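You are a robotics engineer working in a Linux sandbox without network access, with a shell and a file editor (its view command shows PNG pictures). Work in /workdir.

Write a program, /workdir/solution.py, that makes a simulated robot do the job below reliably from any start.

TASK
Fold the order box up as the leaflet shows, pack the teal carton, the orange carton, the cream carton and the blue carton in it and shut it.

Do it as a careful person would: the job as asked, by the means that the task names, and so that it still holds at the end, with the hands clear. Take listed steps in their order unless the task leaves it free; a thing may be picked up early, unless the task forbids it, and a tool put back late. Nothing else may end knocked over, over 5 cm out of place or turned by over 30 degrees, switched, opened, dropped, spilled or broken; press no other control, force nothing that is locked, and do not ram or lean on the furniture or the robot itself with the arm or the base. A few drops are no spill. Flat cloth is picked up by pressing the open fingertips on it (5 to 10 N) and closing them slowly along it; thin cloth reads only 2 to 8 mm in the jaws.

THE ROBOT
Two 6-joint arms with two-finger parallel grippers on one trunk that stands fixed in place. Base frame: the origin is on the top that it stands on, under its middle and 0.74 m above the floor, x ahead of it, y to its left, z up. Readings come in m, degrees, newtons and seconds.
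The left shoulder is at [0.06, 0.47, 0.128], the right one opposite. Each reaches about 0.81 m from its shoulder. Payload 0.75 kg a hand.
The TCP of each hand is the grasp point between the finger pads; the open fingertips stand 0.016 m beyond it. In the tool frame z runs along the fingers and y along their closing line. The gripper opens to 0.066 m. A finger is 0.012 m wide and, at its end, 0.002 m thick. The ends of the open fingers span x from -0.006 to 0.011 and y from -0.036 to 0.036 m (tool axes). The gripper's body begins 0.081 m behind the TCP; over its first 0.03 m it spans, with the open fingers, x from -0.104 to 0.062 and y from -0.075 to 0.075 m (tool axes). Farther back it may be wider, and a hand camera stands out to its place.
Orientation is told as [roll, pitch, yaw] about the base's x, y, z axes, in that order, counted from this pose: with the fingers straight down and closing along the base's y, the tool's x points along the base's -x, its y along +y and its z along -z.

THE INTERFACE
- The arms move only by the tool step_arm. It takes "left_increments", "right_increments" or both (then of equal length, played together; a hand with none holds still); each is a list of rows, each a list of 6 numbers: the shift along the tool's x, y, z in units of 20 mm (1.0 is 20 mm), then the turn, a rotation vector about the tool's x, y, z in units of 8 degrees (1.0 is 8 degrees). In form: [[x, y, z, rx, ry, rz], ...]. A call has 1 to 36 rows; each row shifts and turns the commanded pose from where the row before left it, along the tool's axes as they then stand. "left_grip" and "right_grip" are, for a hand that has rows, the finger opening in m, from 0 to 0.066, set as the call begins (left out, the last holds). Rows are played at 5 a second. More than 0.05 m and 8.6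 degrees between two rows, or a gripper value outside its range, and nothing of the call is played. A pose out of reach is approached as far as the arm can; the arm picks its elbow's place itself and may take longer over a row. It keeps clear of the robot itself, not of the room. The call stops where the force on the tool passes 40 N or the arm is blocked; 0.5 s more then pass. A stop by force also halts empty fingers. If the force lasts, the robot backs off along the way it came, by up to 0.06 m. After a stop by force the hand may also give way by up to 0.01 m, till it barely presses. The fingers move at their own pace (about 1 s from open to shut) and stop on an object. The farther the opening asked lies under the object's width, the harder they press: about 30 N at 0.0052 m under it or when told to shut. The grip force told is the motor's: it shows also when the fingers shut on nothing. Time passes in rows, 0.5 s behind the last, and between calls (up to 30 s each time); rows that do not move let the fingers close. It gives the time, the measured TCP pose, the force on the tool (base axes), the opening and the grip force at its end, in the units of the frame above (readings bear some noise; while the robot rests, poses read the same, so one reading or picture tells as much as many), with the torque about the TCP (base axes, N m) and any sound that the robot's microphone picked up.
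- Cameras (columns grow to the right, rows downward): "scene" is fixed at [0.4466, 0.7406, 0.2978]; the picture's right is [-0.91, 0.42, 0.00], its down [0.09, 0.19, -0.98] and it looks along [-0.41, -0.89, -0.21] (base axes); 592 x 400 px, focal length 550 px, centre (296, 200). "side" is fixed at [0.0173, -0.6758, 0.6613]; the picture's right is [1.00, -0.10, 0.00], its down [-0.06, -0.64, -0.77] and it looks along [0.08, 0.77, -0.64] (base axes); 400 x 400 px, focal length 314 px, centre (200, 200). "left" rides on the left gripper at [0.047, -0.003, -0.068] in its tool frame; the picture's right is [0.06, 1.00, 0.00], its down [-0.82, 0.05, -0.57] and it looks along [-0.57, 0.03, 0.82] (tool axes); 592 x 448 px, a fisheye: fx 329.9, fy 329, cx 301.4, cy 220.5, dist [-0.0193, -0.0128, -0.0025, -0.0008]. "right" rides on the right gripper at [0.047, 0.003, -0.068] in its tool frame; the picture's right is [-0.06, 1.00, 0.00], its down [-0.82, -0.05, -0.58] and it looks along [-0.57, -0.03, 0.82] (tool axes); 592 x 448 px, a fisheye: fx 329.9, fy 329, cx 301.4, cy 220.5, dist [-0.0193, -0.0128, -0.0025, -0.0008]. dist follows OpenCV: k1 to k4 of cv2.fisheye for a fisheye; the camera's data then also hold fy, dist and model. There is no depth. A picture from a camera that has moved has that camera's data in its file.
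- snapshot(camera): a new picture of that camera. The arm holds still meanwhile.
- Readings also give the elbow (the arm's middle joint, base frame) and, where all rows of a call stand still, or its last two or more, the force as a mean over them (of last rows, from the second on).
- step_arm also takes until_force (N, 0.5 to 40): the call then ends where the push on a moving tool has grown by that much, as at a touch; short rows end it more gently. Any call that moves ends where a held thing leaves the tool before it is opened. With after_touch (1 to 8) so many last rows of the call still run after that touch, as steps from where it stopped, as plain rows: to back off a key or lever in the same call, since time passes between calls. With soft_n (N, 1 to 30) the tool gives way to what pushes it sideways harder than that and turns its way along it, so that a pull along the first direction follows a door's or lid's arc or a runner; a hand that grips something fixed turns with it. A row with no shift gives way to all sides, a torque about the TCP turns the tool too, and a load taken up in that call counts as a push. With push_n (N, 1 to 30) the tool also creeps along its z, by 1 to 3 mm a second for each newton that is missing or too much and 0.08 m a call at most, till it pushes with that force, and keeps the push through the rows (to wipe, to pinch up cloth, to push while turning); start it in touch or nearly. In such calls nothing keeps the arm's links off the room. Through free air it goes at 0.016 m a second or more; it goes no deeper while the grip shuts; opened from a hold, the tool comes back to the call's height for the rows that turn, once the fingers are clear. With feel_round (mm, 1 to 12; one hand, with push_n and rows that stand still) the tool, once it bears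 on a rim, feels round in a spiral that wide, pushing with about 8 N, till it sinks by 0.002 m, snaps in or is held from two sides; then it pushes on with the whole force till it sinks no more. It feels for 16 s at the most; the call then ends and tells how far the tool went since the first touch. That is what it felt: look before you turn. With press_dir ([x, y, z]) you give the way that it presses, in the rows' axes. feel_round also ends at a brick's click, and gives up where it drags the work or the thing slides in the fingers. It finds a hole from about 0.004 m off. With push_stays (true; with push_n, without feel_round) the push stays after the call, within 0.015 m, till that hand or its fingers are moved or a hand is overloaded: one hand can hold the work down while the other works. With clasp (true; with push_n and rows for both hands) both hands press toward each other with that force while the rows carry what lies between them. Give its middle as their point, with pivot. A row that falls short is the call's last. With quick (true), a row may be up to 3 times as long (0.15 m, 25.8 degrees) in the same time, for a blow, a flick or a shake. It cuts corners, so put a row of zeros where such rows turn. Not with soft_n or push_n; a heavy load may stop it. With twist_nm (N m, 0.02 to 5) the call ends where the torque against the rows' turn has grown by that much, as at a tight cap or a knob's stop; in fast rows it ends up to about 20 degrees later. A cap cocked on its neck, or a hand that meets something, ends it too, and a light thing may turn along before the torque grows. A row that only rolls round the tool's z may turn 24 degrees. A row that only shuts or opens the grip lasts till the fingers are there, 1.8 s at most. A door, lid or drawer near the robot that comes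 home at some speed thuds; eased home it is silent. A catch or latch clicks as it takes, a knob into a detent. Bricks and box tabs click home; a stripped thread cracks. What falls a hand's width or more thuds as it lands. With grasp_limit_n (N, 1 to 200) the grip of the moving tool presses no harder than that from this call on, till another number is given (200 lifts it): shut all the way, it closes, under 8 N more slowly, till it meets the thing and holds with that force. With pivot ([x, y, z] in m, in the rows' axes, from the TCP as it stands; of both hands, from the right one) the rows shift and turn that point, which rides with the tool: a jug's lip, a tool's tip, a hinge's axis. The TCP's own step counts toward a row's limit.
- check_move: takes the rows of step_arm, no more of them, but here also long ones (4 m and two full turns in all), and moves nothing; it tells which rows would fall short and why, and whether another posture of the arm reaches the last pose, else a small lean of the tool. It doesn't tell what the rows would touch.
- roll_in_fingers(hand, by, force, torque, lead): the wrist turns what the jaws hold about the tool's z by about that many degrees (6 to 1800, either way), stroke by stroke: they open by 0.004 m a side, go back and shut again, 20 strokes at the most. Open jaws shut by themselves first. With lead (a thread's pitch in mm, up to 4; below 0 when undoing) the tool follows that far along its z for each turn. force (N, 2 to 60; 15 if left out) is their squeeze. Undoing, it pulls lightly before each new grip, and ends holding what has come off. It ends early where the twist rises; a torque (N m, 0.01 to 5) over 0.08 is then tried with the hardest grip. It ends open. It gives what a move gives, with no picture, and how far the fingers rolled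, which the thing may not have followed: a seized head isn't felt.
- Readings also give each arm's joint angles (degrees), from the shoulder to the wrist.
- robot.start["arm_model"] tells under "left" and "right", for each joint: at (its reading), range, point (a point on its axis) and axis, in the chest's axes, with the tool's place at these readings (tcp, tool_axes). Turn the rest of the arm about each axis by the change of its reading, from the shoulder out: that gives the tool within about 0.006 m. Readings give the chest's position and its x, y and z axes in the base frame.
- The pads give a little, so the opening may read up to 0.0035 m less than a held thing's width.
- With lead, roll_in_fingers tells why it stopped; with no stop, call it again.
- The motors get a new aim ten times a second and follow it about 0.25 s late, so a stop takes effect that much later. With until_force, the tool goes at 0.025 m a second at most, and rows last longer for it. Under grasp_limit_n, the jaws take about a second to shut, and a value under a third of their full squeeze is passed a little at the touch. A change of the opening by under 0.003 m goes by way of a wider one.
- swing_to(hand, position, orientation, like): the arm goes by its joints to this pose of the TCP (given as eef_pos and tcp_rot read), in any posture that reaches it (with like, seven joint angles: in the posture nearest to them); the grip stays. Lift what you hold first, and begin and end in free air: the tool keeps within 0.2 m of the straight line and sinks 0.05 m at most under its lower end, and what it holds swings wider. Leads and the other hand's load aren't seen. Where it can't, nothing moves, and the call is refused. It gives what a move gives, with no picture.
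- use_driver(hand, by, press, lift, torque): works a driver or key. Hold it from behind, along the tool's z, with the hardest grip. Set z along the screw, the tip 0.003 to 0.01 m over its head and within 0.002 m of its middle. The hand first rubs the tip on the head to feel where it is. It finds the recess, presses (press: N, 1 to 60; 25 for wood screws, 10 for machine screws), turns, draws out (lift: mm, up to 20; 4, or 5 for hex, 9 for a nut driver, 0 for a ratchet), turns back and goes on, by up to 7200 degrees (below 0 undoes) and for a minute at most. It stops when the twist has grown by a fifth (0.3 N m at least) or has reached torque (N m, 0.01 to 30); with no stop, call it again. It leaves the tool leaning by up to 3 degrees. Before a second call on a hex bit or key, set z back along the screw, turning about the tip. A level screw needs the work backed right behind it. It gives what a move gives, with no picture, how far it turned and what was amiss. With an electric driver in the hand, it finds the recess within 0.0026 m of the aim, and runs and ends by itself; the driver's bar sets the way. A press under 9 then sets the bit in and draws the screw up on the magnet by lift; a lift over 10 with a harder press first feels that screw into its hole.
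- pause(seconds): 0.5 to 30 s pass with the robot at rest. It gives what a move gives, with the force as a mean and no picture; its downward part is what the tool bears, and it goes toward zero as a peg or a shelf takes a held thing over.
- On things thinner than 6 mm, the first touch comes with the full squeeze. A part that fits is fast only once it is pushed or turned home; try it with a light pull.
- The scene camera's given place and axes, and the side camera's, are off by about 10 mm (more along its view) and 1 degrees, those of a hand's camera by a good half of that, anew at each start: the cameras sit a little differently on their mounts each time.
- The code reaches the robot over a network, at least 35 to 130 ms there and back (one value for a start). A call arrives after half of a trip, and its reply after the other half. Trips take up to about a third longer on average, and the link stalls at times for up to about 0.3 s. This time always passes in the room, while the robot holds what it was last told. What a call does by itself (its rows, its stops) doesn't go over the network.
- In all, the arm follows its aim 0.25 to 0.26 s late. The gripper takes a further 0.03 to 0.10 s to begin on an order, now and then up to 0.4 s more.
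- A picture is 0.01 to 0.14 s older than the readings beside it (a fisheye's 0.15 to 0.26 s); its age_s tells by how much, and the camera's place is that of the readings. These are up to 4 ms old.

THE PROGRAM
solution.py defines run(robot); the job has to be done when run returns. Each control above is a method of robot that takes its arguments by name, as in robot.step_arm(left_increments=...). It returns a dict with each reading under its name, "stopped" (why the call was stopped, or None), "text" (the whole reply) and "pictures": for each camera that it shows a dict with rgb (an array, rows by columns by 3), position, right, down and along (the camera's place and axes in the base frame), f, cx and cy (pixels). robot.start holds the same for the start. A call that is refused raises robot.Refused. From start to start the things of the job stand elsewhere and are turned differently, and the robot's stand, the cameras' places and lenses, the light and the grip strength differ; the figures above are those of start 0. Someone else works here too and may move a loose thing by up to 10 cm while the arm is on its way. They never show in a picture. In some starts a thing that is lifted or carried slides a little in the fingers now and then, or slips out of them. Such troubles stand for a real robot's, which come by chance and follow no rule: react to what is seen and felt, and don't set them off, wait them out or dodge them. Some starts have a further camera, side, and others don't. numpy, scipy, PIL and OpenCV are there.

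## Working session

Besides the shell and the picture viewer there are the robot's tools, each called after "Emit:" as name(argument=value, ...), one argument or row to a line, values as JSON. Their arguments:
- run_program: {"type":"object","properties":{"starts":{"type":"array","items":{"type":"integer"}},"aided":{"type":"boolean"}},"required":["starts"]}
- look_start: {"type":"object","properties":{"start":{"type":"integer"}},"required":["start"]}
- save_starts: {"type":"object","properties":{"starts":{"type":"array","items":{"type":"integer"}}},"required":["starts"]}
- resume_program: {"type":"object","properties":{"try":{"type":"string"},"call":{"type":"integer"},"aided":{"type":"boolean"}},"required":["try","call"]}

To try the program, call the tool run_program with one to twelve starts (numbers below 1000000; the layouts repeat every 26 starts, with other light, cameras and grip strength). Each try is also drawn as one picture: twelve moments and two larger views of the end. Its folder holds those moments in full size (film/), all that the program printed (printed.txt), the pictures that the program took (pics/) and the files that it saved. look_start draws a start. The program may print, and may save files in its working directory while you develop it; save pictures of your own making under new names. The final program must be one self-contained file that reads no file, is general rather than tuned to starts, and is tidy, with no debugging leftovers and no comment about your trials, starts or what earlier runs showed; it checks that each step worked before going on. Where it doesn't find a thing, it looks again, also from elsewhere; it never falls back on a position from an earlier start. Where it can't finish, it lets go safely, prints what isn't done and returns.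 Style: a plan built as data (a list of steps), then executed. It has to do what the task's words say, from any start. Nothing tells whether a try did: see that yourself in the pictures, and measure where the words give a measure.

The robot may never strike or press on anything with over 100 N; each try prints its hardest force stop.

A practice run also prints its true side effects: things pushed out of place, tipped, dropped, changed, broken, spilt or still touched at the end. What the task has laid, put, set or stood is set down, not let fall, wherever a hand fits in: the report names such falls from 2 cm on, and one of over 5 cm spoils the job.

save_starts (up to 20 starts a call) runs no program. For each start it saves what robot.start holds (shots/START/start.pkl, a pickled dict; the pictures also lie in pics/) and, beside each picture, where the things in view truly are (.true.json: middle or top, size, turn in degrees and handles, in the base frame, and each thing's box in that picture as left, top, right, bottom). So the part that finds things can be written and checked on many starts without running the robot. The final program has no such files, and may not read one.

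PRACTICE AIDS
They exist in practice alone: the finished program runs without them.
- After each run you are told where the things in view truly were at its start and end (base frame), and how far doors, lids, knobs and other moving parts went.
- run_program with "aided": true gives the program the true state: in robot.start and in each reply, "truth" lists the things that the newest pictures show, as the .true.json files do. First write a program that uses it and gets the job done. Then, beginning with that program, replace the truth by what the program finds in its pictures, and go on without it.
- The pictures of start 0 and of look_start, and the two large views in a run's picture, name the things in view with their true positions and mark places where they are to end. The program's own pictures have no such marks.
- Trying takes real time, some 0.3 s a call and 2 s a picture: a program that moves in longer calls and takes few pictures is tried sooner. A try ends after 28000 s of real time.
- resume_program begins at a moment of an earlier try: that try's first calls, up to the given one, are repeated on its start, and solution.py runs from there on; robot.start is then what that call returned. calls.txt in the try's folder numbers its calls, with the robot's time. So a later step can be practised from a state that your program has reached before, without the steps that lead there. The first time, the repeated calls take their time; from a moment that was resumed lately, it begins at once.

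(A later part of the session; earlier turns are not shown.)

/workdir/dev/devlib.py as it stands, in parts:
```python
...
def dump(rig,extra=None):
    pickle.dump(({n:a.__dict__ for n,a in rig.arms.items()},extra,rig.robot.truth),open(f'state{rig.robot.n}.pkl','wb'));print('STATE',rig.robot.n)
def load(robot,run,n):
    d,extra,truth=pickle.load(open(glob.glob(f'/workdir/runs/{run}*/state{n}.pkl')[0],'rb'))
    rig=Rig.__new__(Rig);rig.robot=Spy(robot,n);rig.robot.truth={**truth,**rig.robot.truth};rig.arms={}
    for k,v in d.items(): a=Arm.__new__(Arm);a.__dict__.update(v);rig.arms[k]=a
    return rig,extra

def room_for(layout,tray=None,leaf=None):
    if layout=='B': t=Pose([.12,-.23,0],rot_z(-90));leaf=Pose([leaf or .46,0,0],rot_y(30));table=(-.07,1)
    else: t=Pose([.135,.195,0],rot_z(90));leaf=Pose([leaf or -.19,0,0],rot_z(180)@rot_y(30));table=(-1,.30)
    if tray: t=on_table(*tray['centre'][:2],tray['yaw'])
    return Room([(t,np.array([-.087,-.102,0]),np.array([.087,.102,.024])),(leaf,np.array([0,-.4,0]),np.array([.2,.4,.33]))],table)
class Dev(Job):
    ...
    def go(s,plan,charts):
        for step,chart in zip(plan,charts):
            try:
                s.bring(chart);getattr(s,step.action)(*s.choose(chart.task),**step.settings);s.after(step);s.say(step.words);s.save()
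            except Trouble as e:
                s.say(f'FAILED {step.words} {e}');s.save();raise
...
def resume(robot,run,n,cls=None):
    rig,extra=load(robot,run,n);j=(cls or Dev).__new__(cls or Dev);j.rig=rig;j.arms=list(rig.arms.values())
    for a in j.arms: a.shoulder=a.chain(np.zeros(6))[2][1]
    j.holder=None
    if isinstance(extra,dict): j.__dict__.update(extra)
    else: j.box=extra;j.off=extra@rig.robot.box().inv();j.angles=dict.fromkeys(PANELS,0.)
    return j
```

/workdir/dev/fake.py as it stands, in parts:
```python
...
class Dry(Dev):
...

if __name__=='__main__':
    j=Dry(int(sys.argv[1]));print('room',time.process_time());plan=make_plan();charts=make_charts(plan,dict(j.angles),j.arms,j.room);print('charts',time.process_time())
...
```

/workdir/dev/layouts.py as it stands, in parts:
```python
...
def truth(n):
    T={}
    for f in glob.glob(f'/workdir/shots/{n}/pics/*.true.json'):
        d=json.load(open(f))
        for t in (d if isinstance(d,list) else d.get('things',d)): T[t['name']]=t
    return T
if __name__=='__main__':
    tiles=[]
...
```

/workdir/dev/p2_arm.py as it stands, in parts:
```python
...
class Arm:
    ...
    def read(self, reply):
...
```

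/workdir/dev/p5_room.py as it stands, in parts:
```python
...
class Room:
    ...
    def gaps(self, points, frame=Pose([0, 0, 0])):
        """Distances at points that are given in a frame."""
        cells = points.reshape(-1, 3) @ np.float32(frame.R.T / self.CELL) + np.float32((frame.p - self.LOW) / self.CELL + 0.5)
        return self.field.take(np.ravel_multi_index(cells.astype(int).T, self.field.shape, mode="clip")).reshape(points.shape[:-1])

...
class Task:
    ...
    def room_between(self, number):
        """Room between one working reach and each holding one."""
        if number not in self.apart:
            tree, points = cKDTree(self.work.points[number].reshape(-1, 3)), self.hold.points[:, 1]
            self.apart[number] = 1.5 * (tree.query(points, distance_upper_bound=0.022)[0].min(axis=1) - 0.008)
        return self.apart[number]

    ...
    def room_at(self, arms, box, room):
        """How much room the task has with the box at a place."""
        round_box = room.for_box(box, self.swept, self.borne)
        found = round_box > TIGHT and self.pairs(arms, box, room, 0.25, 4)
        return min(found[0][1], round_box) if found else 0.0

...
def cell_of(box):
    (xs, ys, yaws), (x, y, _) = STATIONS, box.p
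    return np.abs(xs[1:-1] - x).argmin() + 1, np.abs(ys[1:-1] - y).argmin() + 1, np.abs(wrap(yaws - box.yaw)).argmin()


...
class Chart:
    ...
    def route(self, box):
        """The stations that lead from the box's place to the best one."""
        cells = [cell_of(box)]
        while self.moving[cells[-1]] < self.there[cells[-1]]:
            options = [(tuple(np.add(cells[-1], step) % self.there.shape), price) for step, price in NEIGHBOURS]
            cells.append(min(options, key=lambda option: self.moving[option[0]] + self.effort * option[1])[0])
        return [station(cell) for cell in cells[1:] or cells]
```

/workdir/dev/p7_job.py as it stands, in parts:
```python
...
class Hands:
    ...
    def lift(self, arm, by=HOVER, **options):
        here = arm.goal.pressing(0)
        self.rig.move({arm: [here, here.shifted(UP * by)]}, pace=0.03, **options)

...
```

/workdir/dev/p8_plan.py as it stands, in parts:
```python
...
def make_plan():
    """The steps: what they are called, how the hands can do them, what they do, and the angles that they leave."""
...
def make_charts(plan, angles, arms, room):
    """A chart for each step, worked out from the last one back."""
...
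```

```bash
cd /workdir; python3 - <<'E'
s=open('/workdir/dev/p5_room.py').read()
s=s.replace('''            tree, points = cKDTree(self.work.points[number].reshape(-1, 3)), self.hold.points[:, 1]
            self.apart[number] = 1.5 * (tree.query(points, distance_upper_bound=0.022)[0].min(axis=1) - 0.008)''','''            gaps = cKDTree(self.work.points[number].reshape(-1, 3)).query(self.hold.points[:, :2], distance_upper_bound=0.022)[0]
            self.apart[number] = 1.5 * (gaps.min(axis=(1, 2)) - 0.008)''')
open('/workdir/dev/p5_room.py','w').write(s)
s=open('/workdir/dev/layouts.py').read()
s=s.replace("    return T\n","""    if 'picking tray' not in T:
        C=[T[c+' carton'] for c in('teal','orange','cream','blue')];T['picking tray']=dict(centre=np.mean([c['centre'] for c in C],0).tolist(),yaw=C[0]['yaw']-3,size=[.17,.2,.012])
    return T
""",1)
open('/workdir/dev/layouts.py','w').write(s)
s=open('/workdir/dev/fake.py').read()
s=s[:s.index("if __name__=='__main__':")]+'''def itinerary(j,plan,charts):
    box=j.box;o=[]
    for st,c in zip(plan,charts):
        cell=cell_of(box)
        if c.there[cell]>c.total[cell]:
            r=c.route(box);box=r[-1];o.append(f'\\n   ->({box.p[0]*100:.0f},{box.p[1]*100:.0f},{box.yaw:.0f})n{len(r)} toll{max(c.toll[cell_of(b)] for b in r):.0f}/{c.toll[cell]:.0f}')
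        o.append(''.join(w[0] for w in st.words.replace('the ','').split())+f':{c.task.room_at(j.arms,box,j.room)*1e3:.0f}')
    print(f'total {charts[0].total[cell_of(j.box)]:.0f}',*o)
if __name__=='__main__':
    j=Dry(int(sys.argv[1]));plan=make_plan();charts=make_charts(plan,dict(j.angles),j.arms,j.room);print(sys.argv[1],'charts',time.process_time())
    itinerary(j,plan,charts)
    if len(sys.argv)>2: j.go(plan,charts)
'''
open('/workdir/dev/fake.py','w').write(s)
E
export OMP_NUM_THREADS=1 OPENBLAS_NUM_THREADS=1; (python3 dev/fake.py 24 > tmp/d1.txt 2>&1 & python3 dev/fake.py 0 > tmp/d2.txt 2>&1; wait); cat tmp/d1.txt tmp/d2.txt | cut -c1-220
```

```text
24 charts 93.611168052
total 537 
   ->(14,10,-50)n5 toll0/400 flsu:20 frsu:11 trfei:18 
   ->(14,14,-120)n7 toll0/0 trbei:20 tlbei:17 tlfei:17 bfwu:19 riwiis:20 flwu:13 frwu:11 
   ->(18,6,-40)n8 toll0/0 ffu:19 rl:20 sl:13
0 charts 74.287228598
total 163 
   ->(22,-10,110)n3 toll0/0 flsu:20 frsu:15 trfei:20 trbei:18 tlbei:10 tlfei:20 
   ->(20,-18,40)n7 toll0/0 bfwu:20 riwiis:20 
   ->(10,-18,-50)n9 toll0/0 flwu:20 
   ->(4,-18,-50)n3 toll0/0 frwu:11 ffu:20 
   ->(-2,-18,-70)n3 toll0/0 rl:19 sl:13
```

```bash
cd /workdir; cat >> dev/devlib.py <<'E'
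def cached_charts(j,key,plan):
    import hashlib
    h=hashlib.md5(''.join(open(f).read() for f in sorted(glob.glob('/workdir/dev/p[56]_*.py'))).encode()+repr([(s.task.__name__,s.settings.get('top'),s.settings.get('place'),s.result) for s in plan]).encode()).hexdigest()[:8]
    f=f'/workdir/tmp/charts_{key}_{h}.pkl'
    if os.path.exists(f): return pickle.load(open(f,'rb'))
    c=make_charts(plan,dict.fromkeys(PANELS,0.),j.arms,j.room)
    try: pickle.dump(c,open(f,'wb'))
    except OSError: pass
    return c
E
cat > solution.py <<'E'
import sys; sys.path.insert(0,'/workdir/dev')
import devlib; from devlib import *
def script(j,first=0):
    j.room=room_for('B',dict(centre=[.116,-.192],yaw=-96),.49);plan=make_plan();charts=cached_charts(j,24,plan)
    j.go(plan[first:],charts[first:])
def run(robot):
    j=resume(robot,'018_start24',23)
    for a in j.arms: j.lift(a,.03)
    script(j)
if __name__=='__main__':
    from fake import Dry
    script(Dry(24))
E
export OMP_NUM_THREADS=1 OPENBLAS_NUM_THREADS=1; python3 solution.py | cut -c1-220
```

```text
   use room 10 l c4 [-117    0    5] z[ 0.1  0.  -1. ] x[-0. -1. -0.] q5 39 || r c5 [13  0  3] z[-0.4 -0.2 -0.9] x[-0.7 -0.4  0.5] q5 40 gap 15
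## 22 fold the left side up t=46 cpu=107
   shift [165. 116.] -100 -> [160. 140.] -70 3
   use room 20 l c1 [-101    0   28] z[ 0.2  0.3 -1. ] x[ 0.  -1.  -0.3] q5 33 None
   use room 10 r c0 [117   0   5] z[-0.1  0.  -1. ] x[ 0. -1. -0.] q5 35 || l c5 [-13   0   3] z[ 0.4  0.2 -0.9] x[0.8 0.4 0.5] q5 27 gap 15
## 47 fold the right side up t=98 cpu=107
   use room 20 r c4 [ 102 -104   34] z[-0.2 -0.3 -1. ] x[-0.   1.  -0.3] q5 50 || l c4 [  0 170   3] z[ 0.  0. -1.] x[ 0.5 -0.9  0. ] q5 53 gap 40
## 56 turn the right front ear in t=124 cpu=107
   shift [160. 140.] -70 -> [160. 120.] -120 5
   use room 20 l c0 [98  0 28] z[-0.1  0.  -1. ] x[-0. -1. -0.] q5 68 None
   use room 20 l c0 [ 99 104  34] z[-0.1  0.  -1. ] x[0. 1. 0.] q5 67 || r c10 [  0 170   3] z[-0.3 -0.6 -0.7] x[ 0.9 -0.5 -0. ] q5 55 gap 26
## 71 turn the right back ear in t=159 cpu=108
   use room 17 l c4 [-102  104   34] z[ 0.2  0.3 -1. ] x[ 0.  -1.  -0.3] q5 36 || r c10 [  0 170   3] z[-0.3 -0.6 -0.7] x[-0.9  0.5 -0. ] q5 54 gap 19
## 81 turn the left back ear in t=184 cpu=108
   use room 20 l c0 [ -99 -104   34] z[ 0.1  0.  -1. ] x[0. 1. 0.] q5 50 || r c5 [  0 170   3] z[-0.3  0.  -1. ] x[ 1.  -0.  -0.3] q5 53 gap 25
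## 91 turn the left front ear in t=211 cpu=108
   use room 14 l c7 [   0 -145    5] z[ 0.   0.1 -1. ] x[-1. -0. -0.] q5 44 || r c5 [30 30  3] z[-0.  -0.5 -0.9] x[-0.  -0.9  0.5] q5 68 gap 17
## 113 bend the front wall up t=256 cpu=108
   use room 20 l c0 [   0 -182   57] z[ 0.   0.3 -0.9] x[-1. -0. -0.] q5 51 || r c7 [  0 100   3] z[-0.3  0.  -1. ] x[-0. -1. -0.] q5 54 gap 28
## 129 roll the inner wall into its slots t=280 cpu=108
   use room 13 l c2 [-105  190    5] z[ 0.1  0.  -1. ] x[-0. -1. -0.] q5 59 || r c8 [ 18 190   3] z[-0.6 -0.3 -0.7] x[-0.5  0.9 -0. ] q5 27 gap 17
## 149 fold the left wing up t=320 cpu=109
   use room 11 r c7 [105 190   5] z[-0.1  0.  -1. ] x[ 0. -1. -0.] q5 29 || l c8 [-18 190   3] z[ 0.7  0.  -0.7] x[-0.  1. -0.] q5 56 gap 25
## 172 fold the right wing up t=367 cpu=109
   shift [160. 120.] -120 -> [160.  60.] -50 7
   use room 20 l c2 [-40 -68  25] z[ 0.3  0.  -1. ] x[-1.   0.  -0.3] q5 35 None
   shift [160.  69.] -80 -> [160.  60.] -50 3
   use room 12 r c2 [ 70 -68  25] z[-0.3  0.  -1. ] x[-1.  -0.   0.3] q5 43 None
   use room 20 l c2 [  0 265   5] z[ 0.  -0.1 -1. ] x[-1.  0. -0.] q5 55 || r c8 [  0 143   3] z[ 0.   0.7 -0.7] x[-1.  0. -0.] q5 39 gap 25
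## 206 fold the flap up t=432 cpu=110
   use room 20 l c2 [  0 253  21] z[ 0.3 -0.  -1. ] x[-1.  -0.  -0.3] q5 37 || r c3 [40  0  3] z[ 0.   0.3 -1. ] x[-1.  0. -0.] q5 50 gap 23
## 215 raise the lid t=454 cpu=110
   use room 13 l c2 [  0 263  54] z[ 0.3 -0.8 -0.5] x[-0.2  0.5 -0.9] q5 57 || r c6 [ 70 -68  25] z[-0.7  0.  -0.7] x[-0.7 -0.   0.7] q5 47 gap 24
## 237 shut the lid t=496 cpu=110
```

Emit:
resume_program(
  try="018_start24",
  call=23,
  aided=true,
)

```text
start 24: the program crashed; ended at 372 s after 209 calls; force stops 0; side effects: order is still touched; order right back ear is still touched; picture: runs/038_start24/film.png
truly, at the start (base frame, m): order box middle [0.165, 0.116, 0.002], turned -100.0 degrees; teal carton middle [0.073, -0.147, 0.014], turned -93.0 degrees; order box inside top [0.167, 0.116, 0.003], turned -100.0 degrees; orange carton middle [0.064, -0.226, 0.013], turned -99.0 degrees; cream carton middle [0.165, -0.157, 0.013], turned -99.0 degrees; blue carton middle [0.156, -0.237, 0.014], turned -93.0 degrees; order box left back ear middle [0.28, 0.218, 0.002], turned to 0.0 degrees (shut 90.0, open 0.0); order box left lid wing middle [0.37, 0.191, 0.002], turned to 0.0 degrees (shut 90.0, open 0.0); order box left side middle [0.186, 0.235, 0.002], turned to 0.0 degrees (shut 90.0, open 0.0); order box left front ear middle [0.09, 0.252, 0.002], turned to -0.0 degrees (shut 90.0, open 0.0); order box lid middle [0.348, 0.084, 0.002], turned to 0.0 degrees (shut 90.0, open 0.0); order box back wall middle [0.259, 0.099, 0.002], turned to -0.0 degrees (shut 90.0, open 0.0)
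truly, at the end (base frame, m): order box middle [0.176, 0.113, 0.001], turned -117.0 degrees; teal carton middle [0.073, -0.147, 0.014], turned -93.0 degrees; order box inside top [0.177, 0.112, 0.003], turned -117.0 degrees; orange carton middle [0.064, -0.226, 0.013], turned -99.0 degrees; cream carton middle [0.165, -0.157, 0.013], turned -99.0 degrees; blue carton middle [0.156, -0.237, 0.014], turned -93.0 degrees; order box right back ear middle [0.202, 0.012, 0.032], turned to 87.3 degrees (shut 90.0, open 0.0); order box back wall middle [0.261, 0.069, 0.002], turned to 0.3 degrees (shut 90.0, open 0.0); order box inner wall middle [0.046, 0.18, 0.017], turned to 23.1 degrees (shut 90.0, open 0.0); order box wall top middle [0.066, 0.169, 0.003], turned to 9.3 degrees (shut 90.0, open 0.0); order box right side middle [0.128, 0.021, 0.025], turned to 73.7 degrees (shut 90.0, open 0.0); order box front wall middle [0.09, 0.157, 0.002], turned to 1.1 degrees (shut 90.0, open 0.0); order box left back ear middle [0.273, 0.148, 0.031], turned to 85.2 degrees (shut 90.0, open 0.0); order box right front ear middle [0.079, 0.078, 0.033], turned to 85.9 degrees (shut 90.0, open 0.0); order box left front ear middle [0.147, 0.211, 0.032], turned to 85.7 degrees (shut 90.0, open 0.0); order box left side middle [0.222, 0.204, 0.025], turned to 76.5 degrees (shut 90.0, open 0.0)
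truly, parts that move: order box left back ear turns from 90 (shut) to 0 (open) degrees: 0 at the start, 0 to 152.1 on the way, 85.2 at the end; order box left lid wing turns from 90 (shut) to 0 (open) degrees: 0 at the start, 0 to 0.1 on the way, 0.1 at the end; order box left side turns from 90 (shut) to 0 (open) degrees: 0 at the start, 0 to 129.9 on the way, 76.5 at the end; order box left front ear turns from 90 (shut) to 0 (open) degrees: -0 at the start, -0 to 159.8 on the way, 85.7 at the end; order box lid turns from 90 (shut) to 0 (open) degrees: 0 at the start, 0 to 2.9 on the way, 0 at the end; order box back wall turns from 90 (shut) to 0 (open) degrees: -0 at the start, -2.8 to 0.3 on the way, 0.3 at the end; order box right back ear turns from 90 (shut) to 0 (open) degrees: 0 at the start, 0 to 153.8 on the way, 87.3 at the end; order box right lid wing turns from 90 (shut) to 0 (open) degrees: 0 at the start, 0 to 0.1 on the way, 0.1 at the end
0.] q5 43 || r c5 [30 30  3] z[-0.  -0.5 -0.9] x[-0.  -0.9  0.5] q5 68 gap 17
prise z0=1.7 g4.4 g5.6 g7.5 x0=0.6 |1 g5.4 |4 g6.3 |8 g7.0 |12 g7.9 |18 g0.1 N36 box [0.172, 0.119, 0.001] -120.0 t0 lbe=85 ls=77 lfe=86 rbe=85 rs=75 rfe=86
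prise z0=1.6 g3.0 g4.6 g6.5 g6.6 x0=0.7 |1 g7.1 |3 g7.0 |7 g8.0 |15 g0.1 N35 box [0.173, 0.116, 0.001] -119.0 t0 lbe=85 ls=76 lfe=86 rbe=85 rs=74 rfe=86
prise z0=1.4 g4.0 g4.9 g6.5 g7.8 x0=0.6 |1 g7.0 |3 g7.5 |7 g7.3 |15 g0.1 N35 box [0.174, 0.115, 0.001] -119.0 t0 lbe=85 ls=76 lfe=86 rbe=86 rs=74 rfe=86
prise z0=1.7 g3.1 g4.6 g6.8 x0=0.9 |0 g6.6 |3 g6.7 |9 g0.0 N33 box [0.175, 0.114, 0.001] -118.0 t0 lbe=85 ls=76 lfe=86 iw=1 rbe=86 rs=74 rfe=86
prise z0=1.4 g3.3 g5.1 g6.2 g7.7 x0=0.3 |1 g6.8 |2 g7.5 |7 g7.7 |12 g8.0 |15 g7.7 |18 g7.6 |23 g3.7 |25 g2.7 N45 box [0.176, 0.112, 0.001] -117.0 t0 lbe=85 ls=76 lfe=86 wt=8 iw=23 rbe=87 rs=74 rfe=86
prise z0=1.4 g2.7 g2.2 g2.4 g3.9 x0=8.1 |3 g1.0 N34 box [0.176, 0.112, 0.001] -117.0 t0 lbe=85 ls=76 lfe=86 fw=1 wt=9 iw=23 rbe=87 rs=74 rfe=86
prise z0=1.3 g5.1 g2.2 g2.4 g2.1 x0=14.0 |3 g1.7 N34 box [0.176, 0.113, 0.001] -117.0 t0 lbe=85 ls=76 lfe=86 fw=1 wt=9 iw=23 rbe=87 rs=74 rfe=86
prise z0=1.4 g1.8 g1.8 g3.3 g1.7 x0=13.2 |4 g1.1 N34 box [0.176, 0.113, 0.001] -117.0 t0 lbe=85 ls=76 lfe=86 fw=1 wt=9 iw=23 rbe=87 rs=74 rfe=86
## 232 FAILED bend the front wall up the front does not come up box [0.176, 0.113, 0.001] -117.0 t0 lbe=85 ls=76 lfe=86 fw=1 wt=9 iw=23 rbe=87 rs=74 rfe=86
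STATE 232
Traceback (most recent call last):
  File "solution.py", line 9, in run
    script(j)
    ~~~~~~^^^
  File "solution.py", line 5, in script
    j.go(plan[first:],charts[first:])
    ~~~~^^^^^^^^^^^^^^^^^^^^^^^^^^^^^
  File "/workdir/dev/devlib.py", line 65, in go
    s.bring(chart);getattr(s,step.action)(*s.choose(chart.task),**step.settings);s.after(step);s.say(step.words);s.save()
                   ~~~~~~~~~~~~~~~~~~~~~~^^^^^^^^^^^^^^^^^^^^^^^^^^^^^^^^^^^^^^^
  File "/workdir/dev/p7_job.py", line 257, in bend_front
    self.prise_up("front", work, hold, goal=24.0, lifting=3.0)
    ~~~~~~~~~~~~~^^^^^^^^^^^^^^^^^^^^^^^^^^^^^^^^^^^^^^^^^^^^^
  File "/workdir/dev/p7_job.py", line 203, in prise_up
    raise Trouble(f"the {name} does not come up")
devlib.Trouble: the front does not come up
```

```bash
cd /workdir; grep -v STATE runs/038_start24/printed.txt | head -48 | cut -c1-260; grep STATE runs/038_start24/printed.txt | tr '\n' ' '
```

```text
   use room 5 l c2 [-117    0    5] z[ 0.1  0.  -1. ] x[-0. -1. -0.] q5 31 || r c5 [13  0  3] z[-0.3 -0.4 -0.9] x[-0.4 -0.7  0.5] q5 61 gap 14
prise z0=1.3 g4.8 g6.4 g7.2 x0=2.7 |1 g8.0 |4 g8.1 |8 g8.4 |13 g8.3 |14 g8.4 |18 g8.2 |22 g8.1 |25 g7.6 |27 g8.3 |30 g7.1 |34 g9.1 N22 box [0.165, 0.113, 0.002] -101.0 t0 ls=12
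48 land 0.6 l at[-127   -2   17] e[-0.3 -1.8  2.6] F[-5 -3 16] w54.7 g0.0 box [0.165, 0.113, 0.002] -101.0 t0 ls=12
49 top l at[-52   1  45] e[-1.9  0.7  0.1] F[-9 -4  2] w55.3 g1.3 | r at[13 -1  5] e[ 2.7 -0.2 -0.8] F[ 6  1 25] w0.0 g25.8 box [0.165, 0.113, 0.002] -101.0 t0 ls=129
## 53 fold the left side up box [0.166, 0.114, 0.002] -101.0 t0 ls=76
   shift [161. 114.] -101 -> [160. 140.] -70 3
   use room 19 l c1 [-103  -35   27] z[ 0.2  0.  -1. ] x[0. 1. 0.] q5 36 None
   use room 10 r c0 [117   0   5] z[-0.1  0.  -1. ] x[ 0. -1. -0.] q5 35 || l c5 [-13   0   3] z[ 0.4  0.2 -0.9] x[0.8 0.4 0.5] q5 26 gap 15
prise z0=-0.4 g5.8 g8.1 x0=2.3 |2 g6.9 |7 g7.8 |11 g7.0 |12 g7.8 |14 g8.0 |18 g7.4 |18 g8.9 |22 g8.1 |29 g7.6 |27 g8.4 |30 g8.9 |37 g7.9 N23 box [0.17, 0.145, 0.001] -68.0 t0 ls=76 rs=14
83 land -0.3 r at[128   0  19] e[-0.2  0.   1.7] F[1 2 8] w55.1 g0.1 box [0.17, 0.145, 0.002] -68.0 t0 ls=76 rs=14
84 top l at[-15  -1   7] e[-2.8  1.3 -0.5] F[-2  0 23] w0.0 g26.3 | r at[54  4 47] e[ 2.3  3.7 -0.5] F[10 -7  4] w55.3 g0.1 box [0.17, 0.145, 0.001] -68.0 t0 ls=76 rs=128
## 88 fold the right side up box [0.17, 0.144, 0.002] -68.0 t0 ls=76 rs=76
   use room 20 r c4 [ 102 -104   34] z[-0.2 -0.3 -1. ] x[-0.   1.  -0.3] q5 51 || l c4 [  0 170   3] z[ 0.  0. -1.] x[ 0.5 -0.9  0. ] q5 52 gap 40
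95 ear l at[ -2 170   3] e[-1.7  0.  -0.1] F[-2  0 19] w0.0 g25.6 | r at[ 83 -38  34] e[-2.2 -2.9 -0.2] F[11 -4 -1] w2.5 g32.6 box [0.17, 0.144, 0.002] -68.0 t0 ls=76? rs=87 rfe=153
## 100 turn the right front ear in box [0.17, 0.144, 0.002] -68.0 t0 ls=76? rs=76 rfe=86
   shift [165. 144.] -68 -> [160. 120.] -120 5
   use room 20 l c1 [103   0  27] z[-0.2 -0.3 -0.9] x[ 0.1 -1.   0.3] q5 83 None
   use room 20 l c0 [ 99 104  34] z[-0.1  0.  -1. ] x[0. 1. 0.] q5 67 || r c10 [  0 170   3] z[-0.3 -0.6 -0.7] x[ 0.9 -0.5 -0. ] q5 55 gap 26
115 ear l at[84 37 34] e[-1.7  2.5 -0.4] F[-7 -2  0] w2.6 g32.4 | r at[ -2 168   2] e[-1.9 -2.1 -1.1] F[ 0 -1 15] w0.0 g25.8 box [0.169, 0.119, 0.003] -120.0 t0 ls=76? l=2 bw=-2 rbe=154 rs=86 rfe=86
## 120 turn the right back ear in box [0.169, 0.12, 0.002] -120.0 t0 ls=76 bw=-1 rbe=84 rs=76 rfe=86
   use room 17 l c4 [-102  104   34] z[ 0.2  0.3 -1. ] x[ 0.  -1.  -0.3] q5 36 || r c10 [  0 170   3] z[-0.3 -0.6 -0.7] x[-0.9  0.5 -0. ] q5 54 gap 19
128 ear l at[-86  39  34] e[-0.3  3.8  0. ] F[-2 -4 -1] w2.6 g32.8 | r at[  1 168   2] e[ 0.9 -2.3 -0.8] F[ 1 -1 15] w0.0 g26.2 box [0.169, 0.123, 0.003] -121.0 t0 lbe=152 ls=84 l=1 bw=-1 rbe=84 rs=76? rfe=86?
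## 133 turn the left back ear in box [0.169, 0.123, 0.002] -121.0 t0 lbe=85 ls=76 rbe=84 rs=76 rfe=86?
   use room 20 l c0 [ -99 -104   34] z[ 0.1  0.  -1. ] x[0. 1. 0.] q5 50 || r c5 [  0 170   3] z[-0.3  0.  -1. ] x[ 1.  -0.  -0.3] q5 53 gap 25
141 ear l at[-84 -32  35] e[1.5 2.9 1.1] F[5 7 2] w1.8 g32.7 | r at[  0 170   3] e[-1.   0.  -0.2] F[-4  0 15] w0.0 g25.8 box [0.17, 0.124, 0.002] -121.0 t0 lbe=85 ls=87 lfe=160 rbe=84 rs=76? rfe=86?
## 146 turn the left front ear in box [0.17, 0.124, 0.002] -121.0 t0 lbe=85 ls=77 lfe=86 rbe=84 rs=76? rfe=86?
   use room 14 l c7 [   0 -145    5] z[ 0.   0.1 -1. ] x[-1. -0. -0.] q5 43 || r c5 [30 30  3] z[-0.  -0.5 -0.9] x[-0.  -0.9  0.5] q5 68 gap 17
prise z0=1.7 g4.4 g5.6 g7.5 x0=0.6 |1 g5.4 |4 g6.3 |8 g7.0 |12 g7.9 |18 g0.1 N36 box [0.172, 0.119, 0.001] -120.0 t0 lbe=85 ls=77 lfe=86 rbe=85 rs=75 rfe=86
prise z0=1.6 g3.0 g4.6 g6.5 g6.6 x0=0.7 |1 g7.1 |3 g7.0 |7 g8.0 |15 g0.1 N35 box [0.173, 0.116, 0.001] -119.0 t0 lbe=85 ls=76 lfe=86 rbe=85 rs=74 rfe=86
prise z0=1.4 g4.0 g4.9 g6.5 g7.8 x0=0.6 |1 g7.0 |3 g7.5 |7 g7.3 |15 g0.1 N35 box [0.174, 0.115, 0.001] -119.0 t0 lbe=85 ls=76 lfe=86 rbe=86 rs=74 rfe=86
prise z0=1.7 g3.1 g4.6 g6.8 x0=0.9 |0 g6.6 |3 g6.7 |9 g0.0 N33 box [0.175, 0.114, 0.001] -118.0 t0 lbe=85 ls=76 lfe=86 iw=1 rbe=86 rs=74 rfe=86
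prise z0=1.4 g3.3 g5.1 g6.2 g7.7 x0=0.3 |1 g6.8 |2 g7.5 |7 g7.7 |12 g8.0 |15 g7.7 |18 g7.6 |23 g3.7 |25 g2.7 N45 box [0.176, 0.112, 0.001] -117.0 t0 lbe=85 ls=76 lfe=86 wt=8 iw=23 rbe=87 rs=74 rfe=86
prise z0=1.4 g2.7 g2.2 g2.4 g3.9 x0=8.1 |3 g1.0 N34 box [0.176, 0.112, 0.001] -117.0 t0 lbe=85 ls=76 lfe=86 fw=1 wt=9 iw=23 rbe=87 rs=74 rfe=86
prise z0=1.3 g5.1 g2.2 g2.4 g2.1 x0=14.0 |3 g1.7 N34 box [0.176, 0.113, 0.001] -117.0 t0 lbe=85 ls=76 lfe=86 fw=1 wt=9 iw=23 rbe=87 rs=74 rfe=86
prise z0=1.4 g1.8 g1.8 g3.3 g1.7 x0=13.2 |4 g1.1 N34 box [0.176, 0.113, 0.001] -117.0 t0 lbe=85 ls=76 lfe=86 fw=1 wt=9 iw=23 rbe=87 rs=74 rfe=86
## 232 FAILED bend the front wall up the front does not come up box [0.176, 0.113, 0.001] -117.0 t0 lbe=85 ls=76 lfe=86 fw=1 wt=9 iw=23 rbe=87 rs=74 rfe=86
Traceback (most recent call last):
  File "solution.py", line 9, in run
    script(j)
    ~~~~~~^^^
  File "solution.py", line 5, in script
    j.go(plan[first:],charts[first:])
    ~~~~^^^^^^^^^^^^^^^^^^^^^^^^^^^^^
  File "/workdir/dev/devlib.py", line 65, in go
STATE 53 STATE 88 STATE 100 STATE 120 STATE 133 STATE 146 STATE 232 
```

View /workdir/runs/038_start24/film.png

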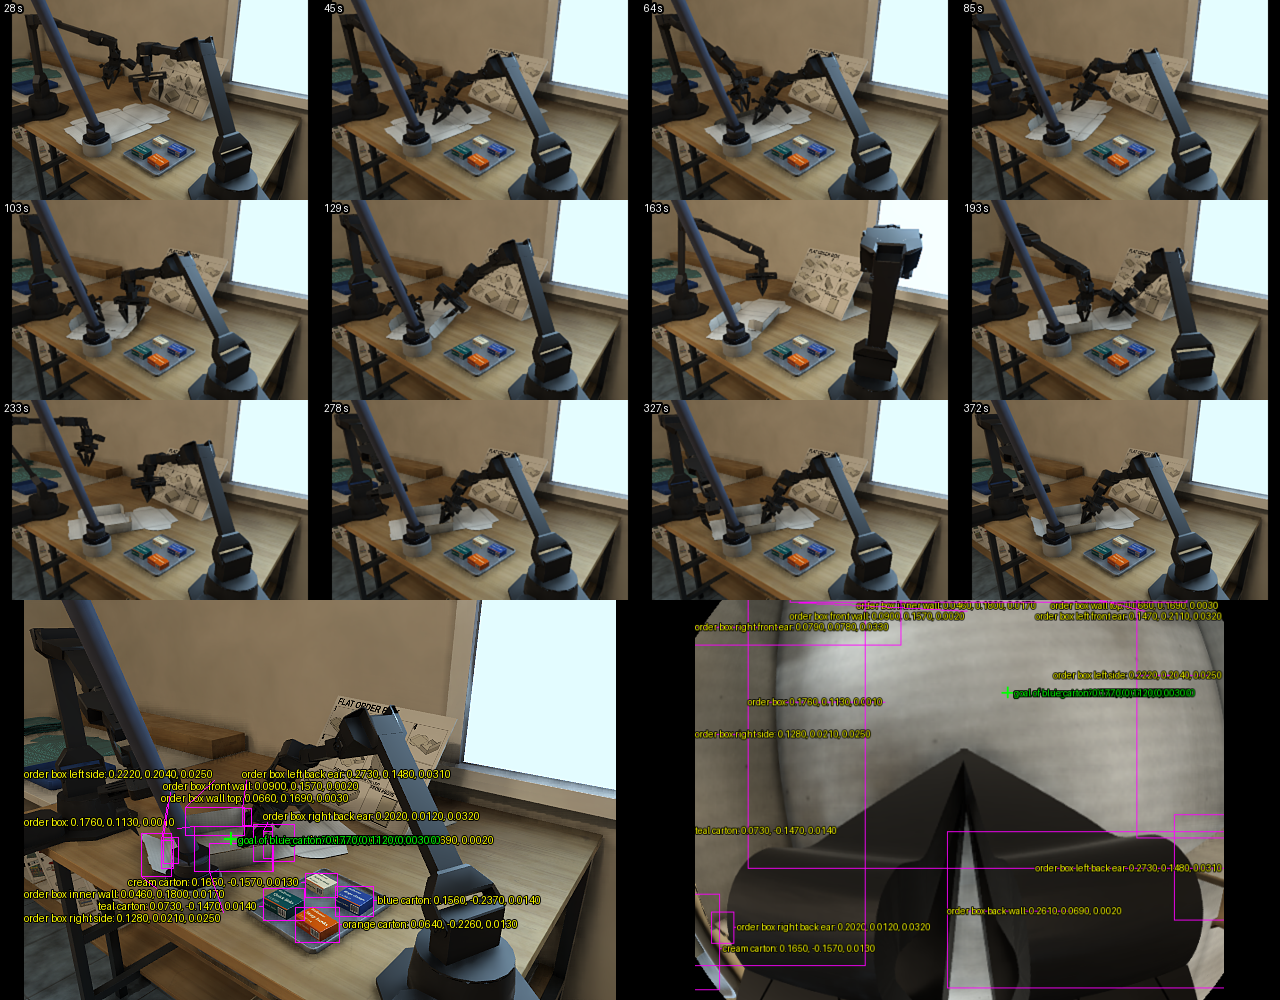

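```bash
cd /workdir; cat runs/023_start24/solution.py | head -50; cut -c1-260 runs/023_start24/printed.txt | head -30; grep -a -h '!!' runs/02[345]_start24/printed.txt | cut -c1-250 | head
```

```text
import sys; sys.path.insert(0,'/workdir/dev')
import devlib; from devlib import *
exec(open('/workdir/dev/x_fold.py').read())
def crack2(s,a,C,L,spin,lim,lean=20,W=.062,skew=0):
    F=lambda x,z,push=(0,0):finger(C,x,z,lean,spin,W,push,skew)
    low=lambda:(C.inv()@(a.tip@np.array([0,-np.sign(spin)*a.width/2,0])))*1e3
    s.go('down',{a:[F(-L-.004,.006)]},grip={a:W},pace=.01)
    s.go('down',{a:[F(-L-.004,0,(0,-3))]},pace=.003);print('      ',low())
    s.go('shut',{a:[F(-L-.004,0,(8,-8))]},grip={a:0},grasp_limit_n=lim,wait=5);print('      ',low())
    for z in (.004,.009,.014,.019,.024,.03):
        s.go('lift',{a:[F(-L-.004,z,(12,0))]},pace=.002);print('      ',low())
        if a.width<.004: break
    s.go('off',{a:[F(-L-.012,z)]},grip={a:W},pace=.006,grasp_limit_n=200)
def run(robot):
    rig,box=load(robot,'018_start24',23);x=X(rig,box);L,R=x.L,x.R
    for name,a,h,spin,lim,hp in (('left side',L,R,-90,9,x.P(0,0,.0045,180+30,45,0)),('right side',R,L,90,13,x.P(0,0,.0045,-70,35,0))):
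        C=crease_frame(box,name)
        x.over({a:finger(C,-.054,.03,20,spin,.062),h:hp.shifted([0,0,.03])},grip={a:.062,h:0})
        x.press(h,hp,18)
        crack2(x,a,C,.048,spin,lim)
        x.go('up',{a:[a.goal.shifted(C.R@[0,0,.04])],h:[h.goal.pressing(0).shifted([0,0,.07])]})
24 over l at[-122   -2   41] e[-0.5 -2.5  0.9] F[1 0 5] w62.0 g0.0 | r at[ 0  2 37] e[0.3 2.1 2.6] F[-2 -1  3] w0.0 g24.0 box [0.165, 0.116, 0.002] -100.0 t0 
25 hold r at[ 1  3 12] e[0.9 2.9 1.9] F[-2 -1  4] w0.0 g23.6 box [0.165, 0.116, 0.002] -100.0 t0 
26 hold r at[2 2 6] e[2.3 1.7 1.8] F[ 8  0 22] w0.0 g23.9 box [0.165, 0.116, 0.002] -100.0 t0 
27 down l at[-120    0   16] e[-0.9 -0.5 -0.1] F[1 2 4] w62.0 g0.1 box [0.165, 0.116, 0.002] -100.0 t0 
28 down l at[-120   -1   12] e[-0.4 -1.2  1.7] F[-5  0 24] w62.1 g0.5 box [0.165, 0.116, 0.002] -100.0 t0 
       [-52.47  -0.99   1.72]
29 shut l at[-122   -1    9] e[-2.3 -0.9 -1.2] F[-14  -7  17] w46.5 g4.8 box [0.165, 0.116, 0.002] -100.0 t0 
       [-47.06  -0.76   1.61]
30 lift l at[-123   -1   11] e[-3.5 -0.5 -3.9] F[-14  -2  -9] w43.8 g6.1 box [0.165, 0.116, 0.002] -100.0 t0 ls=2
       [-46.98  -0.89   3.39]
31 lift l at[-123    0   17] e[-3.7 -0.2 -3. ] F[-12  -1  -8] w42.4 g5.7 box [0.165, 0.116, 0.002] -100.0 t0 ls=9
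       [-46.54  -0.54   9.55]
32 lift l at[-111    4   30] e[7.9 4.1 5.6] F[ 1  1 -6] w24.3 g0.1 box [0.165, 0.116, 0.002] -100.0 t0 
       [-26.31   3.97  25.8 ]
33 lift l at[-112    2   34] e[7.1 2.3 4.5] F[-2 -1 -6] w0.9 g0.1 box [0.165, 0.116, 0.002] -100.0 t0 
       [-16.23   2.32  33.98]
34 off l at[-128   -1   29] e[-0.9 -1.1 -0.4] F[ 5  5 -2] w62.3 g0.1 box [0.165, 0.116, 0.002] -100.0 t0 
35 up l at[-128    0   68] e[-1.   0.2 -1.7] F[ 0  0 -6] w62.3 g0.0 | r at[ 3  3 69] e[ 3.2  2.7 -5.8] F[ 1  0 -6] w0.0 g24.4 box [0.165, 0.112, 0.002] -100.0 t0 
36 over r at[122  -1  42] e[ 0.5 -1.4  1.3] F[-2  0  4] w62.3 g0.1 | l at[ 0  0 34] e[-0.4 -0.4 -0.5] F[1 2 4] w0.0 g25.9 box [0.165, 0.112, 0.002] -100.0 t0 
37 hold l at[ 1  0 10] e[ 0.8 -0.  -0.4] F[1 1 3] w0.0 g25.9 box [0.165, 0.112, 0.002] -100.0 t0 
38 hold l at[-1  0  5] e[-0.5 -0.3  1. ] F[ 1  6 28] w0.0 g25.9 box [0.165, 0.112, 0.002] -100.0 t0 
39 down r at[121   0  18] e[1.6 0.2 1.6] F[-2 -1  4] w62.3 g0.1 box [0.165, 0.112, 0.002] -100.0 t0 
40 down r at[122   0  11] e[2.9 0.1 0.4] F[-2 -1 11] w62.4 g0.2 box [0.165, 0.112, 0.002] -100.0 t0 
       [-55.18   0.29   0.54]
41 shut r at[126   1   7] e[ 7.1  0.8 -3.3] F[15  0 13] w43.8 g8.2 box [0.165, 0.113, 0.002] -100.0 t0 
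       [-50.77  -0.62   0.35]
42 lift r at[127   1   7] e[ 7.9  1.2 -7.7] F[17 -1 -4] w39.9 g10.0 box [0.165, 0.114, 0.002] -100.0 t0 
       [-49.71  -0.96   0.64]
43 lift r at[127   3   9] e[  7.8   2.5 -11. ] F[18  0 -8] w36.1 g9.4 box [0.165, 0.115, 0.002] -100.0 t0 rs=1
       [-47.79  -2.36   2.93]
  !! 34 ['stopped in row 13 (left hand): the force on the tool passed its limit at 44 N (the readings are from after the stop); the commanded pose is now the measured one']
```

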